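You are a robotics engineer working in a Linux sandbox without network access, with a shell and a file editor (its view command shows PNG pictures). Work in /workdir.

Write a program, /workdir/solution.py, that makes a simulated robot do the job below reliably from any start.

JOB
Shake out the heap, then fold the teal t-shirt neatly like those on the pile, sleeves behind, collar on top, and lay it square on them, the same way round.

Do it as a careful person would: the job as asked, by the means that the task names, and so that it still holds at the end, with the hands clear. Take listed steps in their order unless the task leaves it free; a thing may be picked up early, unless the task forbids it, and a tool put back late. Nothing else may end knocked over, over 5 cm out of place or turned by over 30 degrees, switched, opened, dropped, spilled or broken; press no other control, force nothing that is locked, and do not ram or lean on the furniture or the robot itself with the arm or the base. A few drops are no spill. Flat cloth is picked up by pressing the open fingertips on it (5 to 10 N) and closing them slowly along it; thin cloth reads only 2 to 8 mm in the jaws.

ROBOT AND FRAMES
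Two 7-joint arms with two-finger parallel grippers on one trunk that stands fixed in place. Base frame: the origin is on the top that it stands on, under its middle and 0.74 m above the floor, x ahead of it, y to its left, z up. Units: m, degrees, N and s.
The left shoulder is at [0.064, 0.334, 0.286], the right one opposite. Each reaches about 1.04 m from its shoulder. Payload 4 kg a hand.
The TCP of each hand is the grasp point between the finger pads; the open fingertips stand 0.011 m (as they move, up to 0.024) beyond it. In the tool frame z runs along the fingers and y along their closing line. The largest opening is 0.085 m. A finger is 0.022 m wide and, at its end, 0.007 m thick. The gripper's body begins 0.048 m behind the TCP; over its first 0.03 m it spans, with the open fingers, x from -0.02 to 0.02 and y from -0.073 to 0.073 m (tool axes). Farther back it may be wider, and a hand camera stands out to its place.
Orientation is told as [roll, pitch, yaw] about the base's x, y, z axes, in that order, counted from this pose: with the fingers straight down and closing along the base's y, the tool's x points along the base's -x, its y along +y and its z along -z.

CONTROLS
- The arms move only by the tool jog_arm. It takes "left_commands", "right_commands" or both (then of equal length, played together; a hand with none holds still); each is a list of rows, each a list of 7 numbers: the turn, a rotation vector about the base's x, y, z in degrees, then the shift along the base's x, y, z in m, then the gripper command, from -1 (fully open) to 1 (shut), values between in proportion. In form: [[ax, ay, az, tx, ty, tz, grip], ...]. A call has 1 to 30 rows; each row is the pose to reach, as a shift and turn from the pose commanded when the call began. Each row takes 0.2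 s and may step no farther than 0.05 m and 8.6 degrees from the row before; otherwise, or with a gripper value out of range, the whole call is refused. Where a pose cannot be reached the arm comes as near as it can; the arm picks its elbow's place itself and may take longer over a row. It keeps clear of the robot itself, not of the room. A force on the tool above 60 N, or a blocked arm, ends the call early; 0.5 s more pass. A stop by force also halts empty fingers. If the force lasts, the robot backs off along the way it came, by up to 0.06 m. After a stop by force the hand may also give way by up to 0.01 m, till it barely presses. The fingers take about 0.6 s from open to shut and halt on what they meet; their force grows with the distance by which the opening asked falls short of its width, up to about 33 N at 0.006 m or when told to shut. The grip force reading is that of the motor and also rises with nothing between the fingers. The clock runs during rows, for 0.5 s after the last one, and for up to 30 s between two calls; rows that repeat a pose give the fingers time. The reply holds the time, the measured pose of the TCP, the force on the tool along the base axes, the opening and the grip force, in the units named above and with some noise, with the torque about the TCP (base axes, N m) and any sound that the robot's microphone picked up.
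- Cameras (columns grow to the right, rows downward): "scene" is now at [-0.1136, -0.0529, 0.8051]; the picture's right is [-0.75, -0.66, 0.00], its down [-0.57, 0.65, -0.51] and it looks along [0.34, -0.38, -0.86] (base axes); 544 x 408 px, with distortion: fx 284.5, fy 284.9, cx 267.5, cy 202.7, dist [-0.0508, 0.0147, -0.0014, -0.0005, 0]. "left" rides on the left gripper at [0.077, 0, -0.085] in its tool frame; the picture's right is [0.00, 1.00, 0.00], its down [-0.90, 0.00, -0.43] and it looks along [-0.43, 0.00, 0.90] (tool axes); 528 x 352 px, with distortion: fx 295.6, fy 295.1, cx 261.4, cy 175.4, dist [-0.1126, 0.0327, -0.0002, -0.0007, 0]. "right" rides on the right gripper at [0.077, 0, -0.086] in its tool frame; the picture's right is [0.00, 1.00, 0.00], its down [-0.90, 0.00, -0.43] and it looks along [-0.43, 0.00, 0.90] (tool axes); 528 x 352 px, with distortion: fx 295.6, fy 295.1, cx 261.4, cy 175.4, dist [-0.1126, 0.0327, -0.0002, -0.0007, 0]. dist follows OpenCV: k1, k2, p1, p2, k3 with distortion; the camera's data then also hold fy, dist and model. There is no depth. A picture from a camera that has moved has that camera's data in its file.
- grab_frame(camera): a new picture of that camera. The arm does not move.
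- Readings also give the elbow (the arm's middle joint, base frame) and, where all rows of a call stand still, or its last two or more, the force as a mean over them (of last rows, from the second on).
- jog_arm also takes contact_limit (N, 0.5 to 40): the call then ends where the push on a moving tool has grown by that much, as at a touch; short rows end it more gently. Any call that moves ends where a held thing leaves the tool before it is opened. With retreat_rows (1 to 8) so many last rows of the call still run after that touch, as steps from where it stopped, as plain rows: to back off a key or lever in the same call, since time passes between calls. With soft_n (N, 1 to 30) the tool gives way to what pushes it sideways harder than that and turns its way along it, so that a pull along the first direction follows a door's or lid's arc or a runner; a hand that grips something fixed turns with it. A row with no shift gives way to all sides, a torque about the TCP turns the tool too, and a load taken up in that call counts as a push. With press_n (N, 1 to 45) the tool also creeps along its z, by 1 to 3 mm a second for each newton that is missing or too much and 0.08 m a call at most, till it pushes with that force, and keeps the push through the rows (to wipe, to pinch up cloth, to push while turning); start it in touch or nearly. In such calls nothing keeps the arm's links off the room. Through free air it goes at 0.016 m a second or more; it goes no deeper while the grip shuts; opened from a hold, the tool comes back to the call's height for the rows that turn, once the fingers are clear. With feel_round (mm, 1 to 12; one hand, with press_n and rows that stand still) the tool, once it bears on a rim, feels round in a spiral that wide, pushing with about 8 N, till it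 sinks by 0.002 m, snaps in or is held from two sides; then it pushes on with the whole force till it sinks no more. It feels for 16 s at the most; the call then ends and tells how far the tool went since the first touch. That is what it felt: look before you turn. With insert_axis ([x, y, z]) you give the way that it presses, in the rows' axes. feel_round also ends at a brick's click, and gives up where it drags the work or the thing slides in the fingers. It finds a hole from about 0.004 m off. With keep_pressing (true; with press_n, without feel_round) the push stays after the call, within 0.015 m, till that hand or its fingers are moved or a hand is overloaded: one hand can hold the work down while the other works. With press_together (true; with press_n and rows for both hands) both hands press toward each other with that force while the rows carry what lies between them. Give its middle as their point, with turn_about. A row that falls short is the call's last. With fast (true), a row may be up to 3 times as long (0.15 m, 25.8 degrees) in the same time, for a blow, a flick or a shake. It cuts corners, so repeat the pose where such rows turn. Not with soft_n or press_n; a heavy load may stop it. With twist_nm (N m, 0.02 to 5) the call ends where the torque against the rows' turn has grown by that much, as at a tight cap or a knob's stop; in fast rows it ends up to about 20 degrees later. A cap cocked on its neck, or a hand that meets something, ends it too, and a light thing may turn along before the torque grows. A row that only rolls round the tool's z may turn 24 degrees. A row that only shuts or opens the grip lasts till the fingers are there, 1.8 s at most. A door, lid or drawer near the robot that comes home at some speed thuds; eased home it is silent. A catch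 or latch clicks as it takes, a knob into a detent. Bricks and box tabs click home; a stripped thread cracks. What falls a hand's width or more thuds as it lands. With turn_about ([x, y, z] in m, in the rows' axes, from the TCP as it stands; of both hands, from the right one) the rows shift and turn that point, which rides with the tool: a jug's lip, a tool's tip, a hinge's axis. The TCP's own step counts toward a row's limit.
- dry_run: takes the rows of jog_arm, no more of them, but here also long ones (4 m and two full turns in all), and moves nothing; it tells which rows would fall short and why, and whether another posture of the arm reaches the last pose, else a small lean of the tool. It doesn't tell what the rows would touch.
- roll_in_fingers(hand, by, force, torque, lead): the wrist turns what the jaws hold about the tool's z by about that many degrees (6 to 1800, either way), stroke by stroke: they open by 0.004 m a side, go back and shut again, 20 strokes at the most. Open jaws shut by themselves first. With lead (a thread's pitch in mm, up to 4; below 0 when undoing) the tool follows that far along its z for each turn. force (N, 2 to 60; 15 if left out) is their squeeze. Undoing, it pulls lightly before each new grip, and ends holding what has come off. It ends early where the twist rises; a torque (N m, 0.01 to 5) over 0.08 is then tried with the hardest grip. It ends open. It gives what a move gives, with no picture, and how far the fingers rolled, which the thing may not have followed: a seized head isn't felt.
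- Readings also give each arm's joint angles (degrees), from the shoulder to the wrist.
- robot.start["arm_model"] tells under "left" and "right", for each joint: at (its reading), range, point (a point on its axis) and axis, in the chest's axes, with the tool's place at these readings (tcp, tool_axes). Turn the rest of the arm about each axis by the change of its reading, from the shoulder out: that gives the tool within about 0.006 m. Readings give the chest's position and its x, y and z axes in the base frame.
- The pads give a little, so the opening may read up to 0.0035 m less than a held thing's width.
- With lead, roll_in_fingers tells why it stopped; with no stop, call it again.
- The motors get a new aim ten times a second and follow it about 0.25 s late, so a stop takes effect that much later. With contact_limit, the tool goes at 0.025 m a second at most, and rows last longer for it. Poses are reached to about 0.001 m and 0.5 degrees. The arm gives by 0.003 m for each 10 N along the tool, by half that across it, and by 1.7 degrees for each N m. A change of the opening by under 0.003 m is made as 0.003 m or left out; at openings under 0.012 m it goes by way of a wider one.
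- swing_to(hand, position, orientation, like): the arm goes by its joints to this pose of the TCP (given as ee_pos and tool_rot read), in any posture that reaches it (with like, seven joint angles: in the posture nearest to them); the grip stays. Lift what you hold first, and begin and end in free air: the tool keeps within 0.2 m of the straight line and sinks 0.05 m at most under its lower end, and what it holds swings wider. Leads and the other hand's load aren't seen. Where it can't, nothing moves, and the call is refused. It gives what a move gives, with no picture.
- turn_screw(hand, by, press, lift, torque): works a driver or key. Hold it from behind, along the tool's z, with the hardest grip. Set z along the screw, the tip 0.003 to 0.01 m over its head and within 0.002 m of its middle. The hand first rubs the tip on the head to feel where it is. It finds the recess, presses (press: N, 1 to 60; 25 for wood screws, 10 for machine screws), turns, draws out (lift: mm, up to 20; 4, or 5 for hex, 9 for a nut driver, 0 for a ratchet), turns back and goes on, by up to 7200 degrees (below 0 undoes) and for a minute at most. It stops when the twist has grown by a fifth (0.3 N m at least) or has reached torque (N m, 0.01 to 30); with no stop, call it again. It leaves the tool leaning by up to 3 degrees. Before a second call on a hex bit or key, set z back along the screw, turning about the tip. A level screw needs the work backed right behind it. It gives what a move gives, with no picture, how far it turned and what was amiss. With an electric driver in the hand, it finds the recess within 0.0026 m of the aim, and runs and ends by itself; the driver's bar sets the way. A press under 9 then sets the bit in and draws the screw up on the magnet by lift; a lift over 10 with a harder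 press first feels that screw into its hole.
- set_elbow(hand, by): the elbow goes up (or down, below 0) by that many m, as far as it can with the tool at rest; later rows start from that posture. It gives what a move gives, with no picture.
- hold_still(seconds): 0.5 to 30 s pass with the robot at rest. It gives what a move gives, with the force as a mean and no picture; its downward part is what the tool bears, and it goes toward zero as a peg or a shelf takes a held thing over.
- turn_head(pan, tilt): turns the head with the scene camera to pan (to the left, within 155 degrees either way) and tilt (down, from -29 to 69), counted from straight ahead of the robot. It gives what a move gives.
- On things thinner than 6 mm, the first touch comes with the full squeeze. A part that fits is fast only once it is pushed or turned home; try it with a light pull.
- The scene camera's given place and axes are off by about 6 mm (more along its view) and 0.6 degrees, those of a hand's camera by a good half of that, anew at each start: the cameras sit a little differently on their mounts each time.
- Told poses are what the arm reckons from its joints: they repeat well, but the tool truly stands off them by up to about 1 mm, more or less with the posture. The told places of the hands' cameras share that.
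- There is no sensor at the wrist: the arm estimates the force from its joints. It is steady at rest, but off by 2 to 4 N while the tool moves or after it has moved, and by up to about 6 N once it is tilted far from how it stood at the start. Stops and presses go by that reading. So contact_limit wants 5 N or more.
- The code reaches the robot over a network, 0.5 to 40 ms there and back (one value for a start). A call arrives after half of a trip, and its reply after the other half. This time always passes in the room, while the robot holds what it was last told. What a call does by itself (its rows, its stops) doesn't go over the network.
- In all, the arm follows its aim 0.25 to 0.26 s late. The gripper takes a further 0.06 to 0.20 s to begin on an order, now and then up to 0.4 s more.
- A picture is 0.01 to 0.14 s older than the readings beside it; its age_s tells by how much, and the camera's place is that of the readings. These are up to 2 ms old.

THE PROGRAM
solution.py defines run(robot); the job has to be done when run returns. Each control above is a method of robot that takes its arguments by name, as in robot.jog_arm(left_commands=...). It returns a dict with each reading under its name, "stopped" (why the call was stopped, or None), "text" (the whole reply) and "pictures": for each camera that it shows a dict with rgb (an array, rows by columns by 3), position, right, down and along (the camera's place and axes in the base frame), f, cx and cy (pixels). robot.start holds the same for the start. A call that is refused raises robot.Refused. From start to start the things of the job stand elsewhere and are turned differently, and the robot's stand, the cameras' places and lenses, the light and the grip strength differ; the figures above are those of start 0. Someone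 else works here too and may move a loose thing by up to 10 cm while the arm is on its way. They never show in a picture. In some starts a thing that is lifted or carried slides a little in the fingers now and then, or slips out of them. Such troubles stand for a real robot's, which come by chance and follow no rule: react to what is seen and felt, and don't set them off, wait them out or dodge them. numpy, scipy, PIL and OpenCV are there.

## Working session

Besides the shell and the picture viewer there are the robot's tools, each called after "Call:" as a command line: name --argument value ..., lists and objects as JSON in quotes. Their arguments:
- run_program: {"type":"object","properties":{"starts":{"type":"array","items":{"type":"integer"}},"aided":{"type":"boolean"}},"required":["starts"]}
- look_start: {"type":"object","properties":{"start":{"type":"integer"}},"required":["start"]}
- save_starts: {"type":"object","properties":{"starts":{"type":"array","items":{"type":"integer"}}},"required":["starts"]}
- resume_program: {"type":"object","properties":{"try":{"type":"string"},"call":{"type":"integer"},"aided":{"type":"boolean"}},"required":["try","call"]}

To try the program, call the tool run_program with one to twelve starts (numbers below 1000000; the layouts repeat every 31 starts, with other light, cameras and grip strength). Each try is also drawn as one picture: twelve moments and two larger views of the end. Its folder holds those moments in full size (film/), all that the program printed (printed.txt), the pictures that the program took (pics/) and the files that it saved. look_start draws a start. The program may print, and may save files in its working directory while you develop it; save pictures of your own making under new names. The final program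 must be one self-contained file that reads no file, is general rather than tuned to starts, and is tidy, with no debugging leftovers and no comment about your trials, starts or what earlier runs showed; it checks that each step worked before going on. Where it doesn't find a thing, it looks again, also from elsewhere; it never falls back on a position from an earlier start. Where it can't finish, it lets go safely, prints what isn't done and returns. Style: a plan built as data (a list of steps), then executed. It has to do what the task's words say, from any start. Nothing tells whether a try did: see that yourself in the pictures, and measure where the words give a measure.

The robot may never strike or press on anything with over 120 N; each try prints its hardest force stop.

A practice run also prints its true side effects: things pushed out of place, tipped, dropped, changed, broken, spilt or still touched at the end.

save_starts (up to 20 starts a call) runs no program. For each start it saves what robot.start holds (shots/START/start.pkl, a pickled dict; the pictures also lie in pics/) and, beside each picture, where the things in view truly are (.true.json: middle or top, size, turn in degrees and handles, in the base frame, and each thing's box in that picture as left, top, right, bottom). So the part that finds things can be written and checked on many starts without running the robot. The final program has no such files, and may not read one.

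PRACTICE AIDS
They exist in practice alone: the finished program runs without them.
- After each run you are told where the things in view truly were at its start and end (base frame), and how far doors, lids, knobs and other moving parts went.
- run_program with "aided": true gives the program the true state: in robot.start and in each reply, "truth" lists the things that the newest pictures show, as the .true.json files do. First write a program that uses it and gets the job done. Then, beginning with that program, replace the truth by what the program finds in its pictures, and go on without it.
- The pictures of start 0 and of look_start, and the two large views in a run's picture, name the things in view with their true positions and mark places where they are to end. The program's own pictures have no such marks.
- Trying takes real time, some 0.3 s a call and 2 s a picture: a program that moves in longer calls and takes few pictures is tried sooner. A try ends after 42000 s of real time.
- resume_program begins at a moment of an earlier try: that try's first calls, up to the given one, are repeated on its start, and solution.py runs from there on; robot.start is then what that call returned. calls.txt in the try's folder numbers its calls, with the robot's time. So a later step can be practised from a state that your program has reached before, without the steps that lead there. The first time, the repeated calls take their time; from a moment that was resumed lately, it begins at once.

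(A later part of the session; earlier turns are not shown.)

View /workdir/pics/v.png

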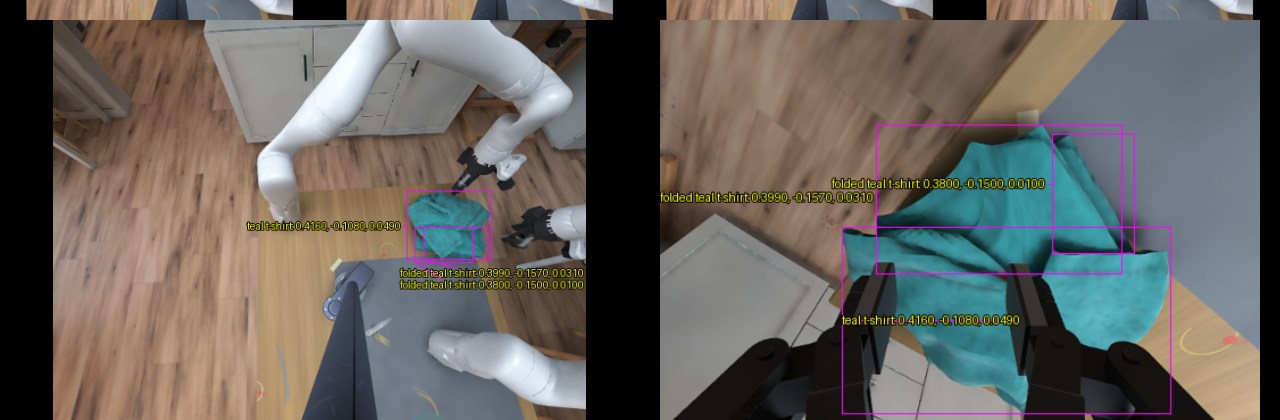

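```bash
cd /workdir; ls; wc -l src/*.py; cat src/build.sh
```

```text
dev
old
pics
runs
shots
solution.py
src
start0
    95 src/a_head.py
   225 src/b_arm.py
   280 src/c_robot.py
   271 src/d_vision.py
   409 src/e_routes.py
   529 src/f_steps.py
    71 src/g_plan.py
    14 src/t_lib.py
   125 src/t_mock.py
    15 src/t_plan.py
    21 src/t_state.py
     0 src/v0.py
    38 src/v1.py
     8 src/v10.py
    26 src/v11.py
     4 src/v12.py
     1 src/v13.py
     1 src/v14.py
     1 src/v15.py
     3 src/v16.py
     1 src/v17.py
     9 src/v2.py
    16 src/v3.py
     8 src/v4.py
    13 src/v5.py
    17 src/v6.py
    10 src/v7.py
    12 src/v8.py
    19 src/v9.py
   147 src/z_dev.py
  2389 total
#!/bin/bash
# build.sh            -> clean solution.py ; build.sh dev [variant.py] -> with logging
cd /workdir/src
cat a_head.py b_arm.py c_robot.py d_vision.py e_routes.py f_steps.py g_plan.py > /tmp/sol.py
if [ "$1" = dev ]; then
python3 - "$2" <<'P'
import sys
ids=open('/workdir/dev/piles.py').read().split('\n')[0][4:]
open('/tmp/sol.py','a').write(open('z_dev.py').read().replace('@IDS@',ids)+(open(sys.argv[1]).read() if sys.argv[1] else ''))
P
fi
cp /tmp/sol.py ../solution.py; python3 -m py_compile ../solution.py && wc -l ../solution.py; rm -rf ../__pycache__
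```

```bash
cd /workdir; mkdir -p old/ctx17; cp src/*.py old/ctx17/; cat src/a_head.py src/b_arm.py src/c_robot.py
```

```text
"""Shake out a t-shirt, fold it like those on the pile and lay it on them.

Lengths are in metres and angles in degrees, in the robot's base frame.
"""
import itertools
from contextlib import suppress
from dataclasses import dataclass, field, replace
from functools import cached_property
from math import ceil

import cv2
import numpy as np
from scipy import ndimage
from scipy.spatial.transform import Rotation

HANDS = ('left', 'right')
UP = np.array([0.0, 0.0, 1.0])


class Trouble(Exception):
    """A step didn't work; `then` names the step to go on with."""

    def __init__(self, why, then=None):
        super().__init__(why)
        self.then = then


class Missed(Trouble):
    """A pinch caught nothing; the cloth still lies much as it did."""


# ---------------------------------------------------------------- geometry

def norm(v):
    return np.linalg.norm(v, axis=-1)


def unit(v):
    return v / np.maximum(norm(v), 1e-9)[..., None]


def heading(angle):
    return np.stack([np.cos(np.radians(angle)), np.sin(np.radians(angle))], -1)


def bearing(v):
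    return np.degrees(np.arctan2(v[..., 1], v[..., 0]))


def wrap(angle):
    return (angle + 180) % 360 - 180


def lifted(xy, z):
    """Points of the table plane, given a height."""
    xy = np.asarray(xy, float)
    return np.concatenate([xy, np.broadcast_to(z, xy.shape[:-1])[..., None]], -1)


def ring(middle, radius):
    return middle + radius * heading(np.arange(0, 360, 30))


@dataclass
class Frame:
    """Axes on the table: s runs along the angle, t to the left of it."""
    origin: np.ndarray
    angle: float

    def at(self, s, t=0.0):
        s, t = np.asarray(s)[..., None], np.asarray(t)[..., None]
        return self.origin + s * heading(self.angle) + t * heading(self.angle + 90)

    def of(self, xy):
        d = xy - self.origin
        return (d * heading(self.angle)).sum(-1), (d * heading(self.angle + 90)).sum(-1)


@dataclass
class Box(Frame):
    """A rectangle about its origin, with the height of its top."""
    length: float
    width: float
    top: float = 0.0

    def outside(self, xy):
        """How far points lie outside the edges; below 0 inside."""
        s, t = self.of(xy)
        return np.maximum(np.abs(s) - self.length / 2, np.abs(t) - self.width / 2)

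    def within(self, xy, margin):
        """The nearest point that lies so far inside the edges."""
        most = np.array([self.length, self.width]) / 2 - margin
        return self.at(*np.clip(self.of(xy), -most, most))


# ---------------------------------------------------------------- arm model
# A pose is [x, y, z, yaw, lean x, lean y]: the TCP of the upright hand, the side that its
# camera is on (the fingers close across it) and the angle by which it leans on its fingertips.

SHOULDER = {'left': np.array([0.06, 0.33, 0.286]), 'right': np.array([0.06, -0.33, 0.286])}
UPPER_ARM, FOREARM, HAND_LENGTH = 0.421, 0.314, 0.3095
FINGERTIPS = 0.018                          # where they hold cloth, beyond the TCP
HAND_CAMERA = np.array([0.077, 0.0, -0.085])
HAND_CAMERA_AXES = np.array([[0, 1, 0], [-0.9, 0, -0.43], [-0.43, 0, 0.9]]).T
HAND_BALLS = np.array([                     # x, y, z in the tool frame, and radius
    [0, 0.018, 0, 0.014], [0, -0.018, 0, 0.014], [0, 0.036, -0.058, 0.026],
    [0, -0.036, -0.058, 0.026], [0.083, 0, -0.097, 0.032], [0, 0, -0.11, 0.045],
    [0, 0, -0.175, 0.047], [0, 0, -0.24, 0.047], [0, 0, -0.31, 0.052]])
ALONG_FOREARM, ALONG_UPPER_ARM = np.arange(1, 5)[:, None] / 4, np.arange(1, 6)[:, None] / 5
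ARM_RADII = np.r_[HAND_BALLS[:, 3], np.full(9, 0.053)]
WARY_RADII = np.r_[HAND_BALLS[:, 3], np.full(9, 0.068)]     # the elbows may drift
POSTS = np.array([[0, 0, 0.057], [0.06, 0.33, 0.048], [0.06, -0.33, 0.048]])    # x, y, radius
BODY_BALLS = np.array(
    [[0, 0, z, 0.058] for z in (0.02, 0.07, 0.12)]
    + [[-0.27 * (z - 0.14), 0, z, 0.04] for z in np.arange(0.19, 0.85, 0.08)]
    + [[x, y, z, 0.061] for x, y, _ in POSTS[1:] for z in (0.03, 0.09, 0.15, 0.21)])
BALKED = {hand: [] for hand in HANDS}       # the balls of each arm at poses that it didn't reach

LEANS = {
    'fixed': np.zeros((1, 2)),
    'pinch': np.arange(-30, 31, 6)[:, None] * np.array([1.0, 0.0]),     # both tips stay level
    'free': np.vstack([np.zeros((1, 2))] + [
        size * heading(np.arange(count) * 360 / count)
        for size, count in ((11, 8), (22, 8), (35, 12), (50, 12))])}
TOO_HARD = 20.0


@dataclass
class Key:
    """A waypoint of one hand; `freedom` and `slack` tell how its lean and yaw may vary."""
    point: np.ndarray
    yaw: float
    gap: float = 0.0
    lean: np.ndarray = field(default_factory=lambda: np.zeros(2))
    freedom: str = 'free'
    slack: float = 0.0
    step: float = 0.045
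    slide: np.ndarray = field(default_factory=lambda: np.zeros(2))     # while the fingers shut
    stiff: float = 0.0      # how far beyond the fingertips the held cloth follows their lean
    sense: float = 1.0      # -1 once that cloth is turned over, which mirrors a pinch that is askew


def tool_axes(pose):
    """The tool's axes, as the columns of a matrix."""
    c, s = np.moveaxis(heading(pose[..., 3]), -1, 0)
    o = np.zeros_like(c)
    upright = np.stack([c, s, o, s, -c, o, o, o, o - 1], -1).reshape(c.shape + (3, 3))
    tilt = np.radians(np.stack([-pose[..., 5], pose[..., 4], o], -1)).reshape(-1, 3)
    return Rotation.from_rotvec(tilt).as_matrix().reshape(upright.shape) @ upright


def tcp_shift(axes):
    """How far the TCP moves as the hand leans over."""
    return -FINGERTIPS * (axes[..., 2] + UP)


def tcp_of(pose):
    return pose[..., :3] + tcp_shift(tool_axes(pose))


def ramp(value, easy, limit):
    """A cost that starts at `easy`, is 1 at `limit` and rises steeply beyond it."""
    v = np.maximum((value - easy) / (limit - easy), 0)
    return np.minimum(v, 1) ** 2 + 3 * TOO_HARD * np.maximum(v - 1, 0)


def gap_between(balls, radii, others, other_radii):
    """The least distance between two sets of balls."""
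    square = ((balls ** 2).sum(-1)[..., None] + (others ** 2).sum(-1)[..., None, :]
              - 2 * balls @ np.swapaxes(others, -1, -2))
    return (np.sqrt(np.maximum(square, 0)) - radii[:, None] - other_radii).min((-1, -2))


class Arm:
    """One arm, elbow up, at an array of poses."""

    def __init__(self, hand, pose):
        axes, shoulder = tool_axes(pose), SHOULDER[hand]
        tcp = pose[..., :3] + tcp_shift(axes)
        wrist = tcp - HAND_LENGTH * axes[..., 2]
        self.span = norm(wrist - shoulder)
        self.radius = norm((wrist - shoulder)[..., :2])
        out = unit(wrist - shoulder)
        d = np.clip(self.span, 0.12, UPPER_ARM + FOREARM - 1e-3)[..., None]
        foot = (UPPER_ARM ** 2 - FOREARM ** 2 + d * d) / (2 * d)
        rise = np.sqrt(np.maximum(UPPER_ARM ** 2 - foot ** 2, 0))
        self.elbow = shoulder + foot * out + rise * unit(UP - out * out[..., 2:])
        along = (unit(wrist - self.elbow) * axes[..., 2]).sum(-1)
        self.bend = np.degrees(np.arccos(np.clip(along, -1, 1)))
        side = np.cross(UP, out)
        self.twist = np.degrees(np.arctan2((side * axes[..., 0]).sum(-1),
                                           -(side * axes[..., 1]).sum(-1)))
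        self.hand, self.shoulder, self.wrist, self.fingers = hand, shoulder, wrist, axes[..., 2]
        self.lean = norm(pose[..., 4:6])
        wrist, elbow = wrist[..., None, :], self.elbow[..., None, :]
        self.balls = np.concatenate([
            tcp[..., None, :] + HAND_BALLS[:, :3] @ np.swapaxes(axes, -1, -2),
            wrist + ALONG_FOREARM * (elbow - wrist),
            elbow + ALONG_UPPER_ARM * (shoulder - elbow)], -2)

    def joints(self):
        """The joint angles, from the shoulder to the wrist, but for a lean to the side."""
        mirror, way = np.sign(self.shoulder[1]), bearing(self.wrist - self.shoulder)
        links = np.array([self.elbow - self.shoulder, self.wrist - self.elbow, self.fingers])
        tilts = np.degrees(np.arctan2(links[:, :2] @ heading(way), links[:, 2]))
        shoulder, elbow, wrist = wrap(np.diff(tilts, prepend=0))
        return [-mirror * way, shoulder, 0, elbow, 0, wrist, -mirror * self.twist]

    def strain(self, pile=None):
        """The cost of nearing a joint's end, the robot's body, the table or the pile."""
        body = gap_between(self.balls[..., :-4, :], ARM_RADII[:-4],
                           BODY_BALLS[:, :3], BODY_BALLS[:, 3])
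        own = norm(self.balls[..., :7, :] - self.shoulder) - ARM_RADII[:7] - 0.07
        low, radii = self.balls[..., 2:6, :], ARM_RADII[2:6]
        ground = low[..., 2] - radii
        if pile is not None:
            ground = np.minimum(ground, np.maximum(ground - pile.top,
                                                   pile.outside(low[..., :2]) - radii))
        return (ramp(self.span, 0.30, 0.262) + ramp(self.span, 0.66, 0.715)
                + ramp(self.bend, 100, 113) + ramp(self.radius, 0.25, 0.15)
                + ramp(np.abs(self.twist) + 0.4 * np.minimum(self.lean, 35), 122, 165)
                + ramp(body, 0.04, 0.012) + ramp(own.min(-1), 0.08, 0.03)
                + ramp(ground.min(-1), 0.025, 0.006)
                + TOO_HARD * sum(norm(self.balls - balls).max(-1) < 0.05 for balls in BALKED[self.hand]))

    def crowding(self, balls):
        """The cost of nearing the other arm."""
        return ramp(gap_between(self.balls, WARY_RADII, balls, WARY_RADII), 0.055, 0.018)


class Choices:
    """The poses that one hand may take at each of its keys."""

    def __init__(self, hand, keys, turn, skew, pile):
        count = len(LEANS['free'])
        self.poses = np.zeros((len(keys), count, 6))
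        extras = np.zeros((len(keys), count))
        moves = unit(np.diff([key.point[:2] for key in keys[:1] + keys], axis=0))
        for poses, extra, key, move in zip(self.poses, extras, keys, moves):
            leans = np.resize(LEANS[key.freedom], (count, 2))
            yaw = key.yaw + skew * key.slack
            poses[:, :4] = *key.point, yaw + turn
            poses[:, 4:] = Frame(key.lean, yaw).at(*leans.T)
            poses[:, :2] += key.stiff * np.sin(np.radians(poses[:, 4:] - key.lean))
            extra[:] = ((norm(leans) / (20 if key.freedom == 'pinch' else 50)) ** 2
                        + (skew * key.slack / 50) ** 2)
            if key.gap and key.freedom == 'free':       # fingers that point ahead would hook the cloth
                extra += 2 * ramp(-poses[:, 4:] @ move, 5, 28)
        self.arm = Arm(hand, self.poses)
        self.cost = self.arm.strain(pile) + extras + ramp(norm(self.poses[..., 4:]), 55, 72)
        before, after = self.poses[:-1, :, None], self.poses[1:, None, :]
        free = np.array([key.freedom != 'pinch' for key in keys[1:]])[:, None, None]
        room = 15 + 170 * free * norm(after[..., :3] - before[..., :3])
        wanted = np.diff([key.lean for key in keys], axis=0)[:, None, None]
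        jump = np.abs(self.arm.twist[1:, None, :] - self.arm.twist[:-1, :, None]) > 110
        sway = (norm(after[..., 4:] - before[..., 4:] - wanted) / room) ** 2
        self.change = sway + sway ** 2 / 2 + 5 * TOO_HARD * jump

    def best(self, other=None):
        """The cheapest chain of poses: its cost, the poses and the arm's balls."""
        cost = self.cost if other is None else self.cost + self.arm.crowding(other[:, None])
        total, back = cost[0], []
        for change, here in zip(self.change, cost[1:]):
            back.append((total[:, None] + change).argmin(0))
            total = (total[:, None] + change).min(0) + here
        chain = [total.argmin()]
        for step in reversed(back):
            chain.insert(0, step[chain[0]])
        index = np.arange(len(chain)), chain
        return total.min(), self.poses[index], self.arm.balls[index]


@dataclass
class Route:
    """Keys of one or both hands, played together, and the poses chosen for them."""
    keys: dict
    poses: dict
    cost: float


def solve(keys, pile=None, turns=(0, 180)):
    """Choose each hand's camera side and leans so that the arms stay at ease and apart."""
    def cheapest_first(picks):
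        return sorted(picks, key=lambda pick: sum(chain[0] for _, chain in pick))

    options = []
    for hand in keys:
        skews = (-1, -0.5, 0, 0.5, 1) if any(key.slack for key in keys[hand]) else (0,)
        sides = [[Choices(hand, keys[hand], turn, skew, pile) for skew in skews] for turn in turns]
        options.append([[(choice, choice.best()) for choice in side] for side in sides])
    best = Route(keys, {}, np.inf)
    for pick in cheapest_first(pick for sides in itertools.product(*options)
                               for pick in cheapest_first(itertools.product(*sides))[:7]):
        choices, alone = zip(*pick)
        least = sum(chain[0] for chain in alone)
        for first in range(len(pick)):      # the hand that gives way first
            if least + 3 * first >= best.cost:
                break
            chains = list(alone)
            if len(pick) == 2:
                for i in (first, 1 - first, first, 1 - first):
                    chains[i] = choices[i].best(chains[1 - i][2])
            cost = sum(chain[0] for chain in chains)
            if len(pick) == 2 and cost < best.cost:     # they mustn't meet between two keys either
                one, other = (Arm(hand, (chain[1][1:] + chain[1][:-1]) / 2) for hand, chain in zip(keys, chains))
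                cost += np.maximum(one.crowding(other.balls) - TOO_HARD / 2, 0).sum()
            if cost < best.cost:
                best = Route(keys, {hand: chain[1] for hand, chain in zip(keys, chains)}, cost)
    return best


def solve_either(tracks, pile=None):
    """Solve one or two tracks of keys, giving each to the hand that suits it best."""
    route = min((solve(dict(zip(hands, tracks)), pile)
                 for hands in itertools.permutations(HANDS, len(tracks))), key=lambda r: r.cost)
    if route.cost > 0.8 * TOO_HARD:         # then the fingers may close somewhat askew
        route = solve({hand: [replace(key, slack=30 * key.sense) for key in track]
                       for hand, track in route.keys.items()}, pile)
    return route

# ---------------------------------------------------------------- moving the robot

FULL_GAP = 0.085
HOVER = 0.17                # the least height at which an arm swings
PRESS, TOUCH, BUMP, FIRM_GRIP = 7.0, 8.0, 16.0, 12.0
EMPTY_GAP, CLOTH_GAP = 0.0008, 0.02     # between these, shut fingers hold cloth
SHUT_TIPS = 0.021           # how far the shut fingers, pressed, reach beyond the TCP


def grip_command(gap):
    return float(np.clip(1 - 2 * gap / FULL_GAP, -1, 1))


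def other_hand(hand):
    return HANDS[1 - HANDS.index(hand)]


def stride(a, b, step, turn):
    """How many rows it takes from one pose to the next."""
    return max(norm(b[:3] - a[:3]) / step, norm(b[3:6] - a[3:6]) / turn)


def shaded(eye, points, balls, radii):
    """Which points some balls hide from an eye."""
    rays, offsets = unit(points - eye[..., None, :]), balls - eye[..., None, :]
    along = rays @ np.swapaxes(offsets, -1, -2)
    miss = (offsets ** 2).sum(-1)[..., None, :] - along ** 2
    return ((along > 0.15) & (miss < radii ** 2)).any(-1)


def view_poses(hand, points, heights=(0.38, 0.44, 0.5, 0.56)):
    """Poses from which a hand's camera looks down on some points, and their costs."""
    middle = (points.min(0) + points.max(0)) / 2
    home = unit(SHOULDER[hand][:2] - middle)
    yaw, height, shift = (v.ravel() for v in np.meshgrid(
        np.arange(0, 360, 20), heights, (-0.07, 0, 0.07, 0.15, 0.25)))
    eye = lifted(middle + shift[:, None] * home, height)
    lean = np.degrees(np.arctan2(shift, height))[:, None] * home - 18 * heading(yaw)
    poses = np.c_[eye, yaw, lean]
    axes = tool_axes(poses)
    poses[:, :3] -= axes @ HAND_CAMERA + tcp_shift(axes)
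    local = (lifted(points, 0.0) - eye[:, None]) @ axes @ HAND_CAMERA_AXES
    x, y = np.moveaxis(local[..., :2] / np.maximum(local[..., 2:], 1e-3), -1, 0)
    arm = Arm(hand, poses)
    hidden = ((np.abs(x) > 0.86) | (np.abs(y) > 0.56) | behind_fingers(x, y)
              | shaded(eye, lifted(points, 0.0), arm.balls, ARM_RADII))
    return poses, arm.strain() + 25 * hidden.mean(-1) + 7 * height + (shift / 0.09) ** 2


class Rig:
    """The robot, moved by poses and routes."""

    def __init__(self, robot):
        self.robot, self.state = robot, dict(robot.start)
        self.gap = {hand: self.state[hand + '_width'] for hand in HANDS}
        self.camera_error = {}      # by how much each is off to its right and down, in effect

    def call(self, name, **arguments):
        try:
            reply = getattr(self.robot, name)(**arguments)
        except self.robot.Refused as refusal:
            raise Trouble(f'the robot refused a move ({refusal})') from refusal
        self.state.update(reply)
        return reply

    def axes(self, hand):
        turn = Rotation.from_euler('xyz', self.state[hand + '_tool_rot'], degrees=True)
        return turn.as_matrix() * [-1, 1, -1]

    def pose(self, hand):
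        axes = self.axes(hand)
        lean = np.degrees(np.arccos(np.clip(-axes[2, 2], -1, 1))) * unit(-axes[:2, 2])
        pose = np.r_[self.state[hand + '_ee_pos'] - tcp_shift(axes), 0, lean]
        x, y, _ = axes[:, 0] @ tool_axes(pose)
        pose[3] = -np.degrees(np.arctan2(y, x))
        return pose

    def holds(self, hand):
        return self.gap[hand] == 0 and EMPTY_GAP < self.state[hand + '_width'] < CLOTH_GAP

    def play(self, rows, **options):
        """Play rows of pose and gap for one or both hands; tells why it stopped, if it did."""
        lead = 2                        # so many rows lead to the first one
        while count := len(next(iter(rows.values()))):
            size, commands = ceil(count / ceil(count / (31 - lead))), {}
            for hand, track in rows.items():
                turn = Rotation.from_matrix(tool_axes(track[:size]) @ self.axes(hand).T)
                moves = np.c_[turn.as_rotvec(degrees=True), tcp_of(track[:size]) - self.state[hand + '_ee_pos'],
                              [grip_command(gap) for gap in track[:size, 6]]]
                lead_in = np.linspace(np.r_[np.zeros(6), moves[0, 6]], moves[0], lead + 1)[1:-1]
                commands[hand + '_commands'] = lead_in.tolist() + moves.tolist()
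                self.gap[hand] = track[size - 1, 6]
            if stopped := self.call('jog_arm', **commands, **options)['stopped']:
                return stopped
            misses = np.max([norm(track[:size, :3] - self.pose(hand)[:3]) for hand, track in rows.items()], 0)
            if misses[-1] > 0.02:       # a row that falls short ends its call
                size, lead = misses.argmin() + 1, 4
            rows = {hand: track[size:] for hand, track in rows.items()}
        return None

    def arrive(self, rows, **options):
        stopped = self.play(rows, **options)
        if stopped:
            raise Trouble(f'a move was stopped ({stopped})')
        for hand, track in rows.items():
            if norm(track[-1, :3] - self.pose(hand)[:3]) > 0.02:
                BALKED[hand].append(Arm(hand, track[-1, :6]).balls)
                raise Trouble(f'the {hand} hand fell short')

    def rows(self, route, first=0, last=None):
        """Rows from where the hands are through some keys of a route."""
        rows = {hand: [] for hand in route.keys}
        now = {hand: self.pose(hand) for hand in route.keys}
        for hand, pose in now.items():
            yaw = route.poses[hand][first, 3]
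            pose[3] = yaw + wrap(pose[3] - yaw)
        for i in range(len(next(iter(route.keys.values()))))[first:last]:
            count = 1 + int(max(stride(now[hand], route.poses[hand][i], keys[i].step,
                                       155 * keys[i].step) for hand, keys in route.keys.items()))
            for hand, keys in route.keys.items():
                way = np.linspace(now[hand], route.poses[hand][i], count + 1)[1:]
                rows[hand] += [np.r_[pose, keys[i].gap] for pose in way]
                now[hand] = way[-1]
        return {hand: np.array(track) for hand, track in rows.items()}

    def follow(self, route, first=0, last=None, **options):
        self.arrive(self.rows(route, first, last), **options)

    def rests(self, hand):
        """Poses at which an idle hand may wait, the present one first."""
        centre = SHOULDER[hand][:2]
        return np.array([self.pose(hand)] + [[*(centre + 0.38 * heading(way)), 0.27, way, 0, 0]
                                             for way in np.sign(centre[1]) * np.array([0, 30, 60, 90])])

    def rest_beside(self, hand, balls, extra=0.0):
        """The nearest rest that keeps a hand clear of the other arm's balls, and its cost."""
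        rests = self.rests(hand)
        room = gap_between(Arm(hand, rests[:, None]).balls, ARM_RADII, balls, ARM_RADII).min(-1)
        cost = ramp(room, 0.14, 0.06) + ramp(rests[:, 2], 0.12, 0.09) + extra + 0.1 * np.arange(len(rests))
        return rests[cost.argmin()], cost.min()

    def elbow_drift(self, hand):
        return norm(Arm(hand, self.pose(hand)).elbow - self.state[hand + '_elbow'])

    def raise_elbows(self):
        """Undo the sideways drift that the elbows pick up as the wrists turn."""
        for hand in HANDS:
            if self.elbow_drift(hand) > 0.14:
                self.call('set_elbow', hand=hand, by=0.2)

    def swing(self, hand, pose):
        """Take an empty hand to a pose by its joints, elbow up; tells whether the way was free."""
        if np.allclose(pose[:3], self.pose(hand)[:3], atol=0.003) and self.elbow_drift(hand) < 0.1:
            if np.allclose(tool_axes(pose), self.axes(hand), atol=0.02):
                return True
        turn = Rotation.from_matrix(tool_axes(pose) * [-1, 1, -1])
        try:
            self.call('swing_to', hand=hand, position=tcp_of(pose).tolist(),
                      orientation=turn.as_euler('xyz', degrees=True).tolist(),
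                      like=np.array(Arm(hand, pose).joints()).tolist())
        except Trouble:
            return False
        return norm(pose[:3] - self.pose(hand)[:3]) < 0.02

    def travel(self, goals):
        """Take the empty hands to their goals in turn, by way of their rests if they would meet."""
        def crowded(hand):
            idle = other_hand(hand)
            return Arm(hand, goals[hand]).crowding(Arm(idle, self.pose(idle)).balls)
        for aside in ((), HANDS[:1], HANDS[1:], HANDS):
            for hand in aside:
                self.swing(hand, self.rests(hand)[2])
            first, second = sorted(HANDS, key=crowded)
            if self.swing(first, goals[first]):
                if self.swing(second, goals[second]):
                    return True
            elif self.swing(second, goals[second]) and self.swing(first, goals[first]):
                return True
        return False

    def approach(self, route):
        """Go to a route's first keys; a hand with no part in it waits out of the way."""
        if route.cost > 4 * TOO_HARD:
            raise Trouble('the cloth lies where the hands cannot get at it')
        goals = {hand: poses[0] for hand, poses in route.poses.items()}
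        for hand in set(HANDS) - set(goals):
            busy = other_hand(hand)
            goals[hand] = self.rest_beside(hand, Arm(busy, route.poses[busy]).balls)[0]
        if not self.travel(goals):
            raise Trouble("the arms are in each other's way")

    def work_fingers(self, hands, gaps, rise=0.0, **options):
        rows = [[0, 0, 0, 0, 0, rise, grip_command(gap)] for gap in gaps]
        self.call('jog_arm', **{hand + '_commands': rows for hand in hands}, **options)
        self.gap.update({hand: gaps[-1] for hand in hands})

    def pinch(self, route, firm=True):
        """Come down from a route's first keys, press the fingertips on the cloth and close."""
        above = {hand: poses + np.r_[0.04 * UP, 0, 0, 0] for hand, poses in route.poses.items()}
        try:
            self.follow(replace(route, poses=above), 1, 2)
            self.follow(route, 1, 2, contact_limit=BUMP)
        except Trouble as trouble:
            raise Missed(str(trouble)) from trouble
        commands = {}
        for hand, keys in route.keys.items():
            shut = [[0, 0, 0, *keys[1].slide.tolist(), 0, 1]] * (2 if keys[1].slide.any() else 1)
            commands[hand + '_commands'] = [[0] * 6 + [grip_command(keys[1].gap)]] * 3 + shut
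            self.gap[hand] = 0.0
        self.call('jog_arm', **commands, press_n=PRESS)
        weak = [hand for hand in route.keys if firm and self.state[hand + '_gripper_force'] < FIRM_GRIP]
        if weak:
            self.work_fingers(weak, [0.0, 0.011, 0.0], rise=0.004)
        for hand in route.keys:
            if not self.holds(hand):
                raise Missed(f'the {hand} hand caught no cloth')

    def feel_height(self, xy):
        """The height of what lies at a place, by a light touch of the shut fingers."""
        heights = (HOVER + 0.02, HOVER - 0.04, SHUT_TIPS + 0.005, HOVER + 0.02)
        route = min((solve_either([[Key(lifted(xy, z), yaw, freedom='pinch') for z in heights]])
                     for yaw in (0, 45, 90, 135)), key=lambda option: option.cost)
        hand, = route.keys
        self.approach(route)
        self.work_fingers([hand], [0.0])
        self.follow(route, 1, 2)
        height = np.inf
        for _ in range(4):              # a stop counts once it comes twice at the same height
            before, touched = height, self.play(self.rows(route, 2, 3), contact_limit=TOUCH)
            height = self.pose(hand)[2] - SHUT_TIPS
            if not touched or before - height < 0.006:
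                break
        self.follow(route, 3)
        return min(before, height + 0.002) if touched else 0.0

    def picture(self, camera):
        """A picture at rest; a hand's fingers are first opened to its sides."""
        if camera in HANDS:
            self.work_fingers([camera], [FULL_GAP])
        data = self.call('grab_frame', camera=camera)['pictures'][camera]
        balls = np.vstack([Arm(hand, self.pose(hand)).balls for hand in HANDS] + [BODY_BALLS[:, :3]])
        return Picture(data, balls, np.r_[ARM_RADII, ARM_RADII, BODY_BALLS[:, 3]], camera in HANDS,
                       self.camera_error.get(camera, (0.0, 0.0)))

    def calibrate(self, hand, xy):
        """Find a hand camera's error from two looks at a place, with the hand turned round."""
        poses, cost = view_poses(hand, ring(xy, 0.12), heights=(0.5,))
        eyes = tcp_of(poses) + tool_axes(poses) @ HAND_CAMERA
        pairs = (cost[:, None] + cost + 8 * heading(poses[:, None, 3] - poses[:, 3])[..., 0]
                 + 1e4 * norm(eyes[:, None] - eyes))
        idle, views = other_hand(hand), []
        for i in np.unravel_index(pairs.argmin(), pairs.shape):
            if not self.travel({hand: poses[i], idle: self.rests(idle)[3]}):
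                return
            views.append(TopView(self.picture(hand), Frame(xy, 0.0), half=0.24, cell=0.001))
        shift, likeness = views[1].shift_from(views[0])
        if likeness > 0.4:
            turned = (views[1].picture.axes - views[0].picture.axes)[:, :2]
            self.camera_error[hand] = np.linalg.lstsq(turned, lifted(shift, 0.0), rcond=None)[0]

    def stand_over(self, points, shun=None):
        """Bring the hand camera with the best view of some points above them; tells whose."""
        options = []
        for hand in HANDS:
            poses, cost = view_poses(hand, points)
            now = self.pose(hand)
            cost = cost + norm(poses[:, :3] - now[:3]) + 6 * (hand == shun)
            cost += np.abs(Arm(hand, poses).twist - Arm(hand, now).twist) / 300
            idle, unlike = other_hand(hand), np.abs(wrap(poses[:, 3] - poses[cost.argmin(), 3])) > 50
            for i in (cost.argmin(), np.where(unlike, cost, np.inf).argmin()):
                eye = tcp_of(poses[i]) + tool_axes(poses[i]) @ HAND_CAMERA
                hidden = shaded(eye, lifted(points, 0.0), Arm(idle, self.rests(idle)).balls, ARM_RADII + 0.03)
                rest, more = self.rest_beside(idle, Arm(hand, poses[i, None]).balls, 30 * hidden.mean(-1))
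                options.append((cost[i] + more, hand, {hand: poses[i], idle: rest}))
        for _, hand, goals in sorted(options, key=lambda option: option[0]):
            if self.travel(goals):
                return hand
        raise Trouble("neither hand gets over the cloth to look at it")
```

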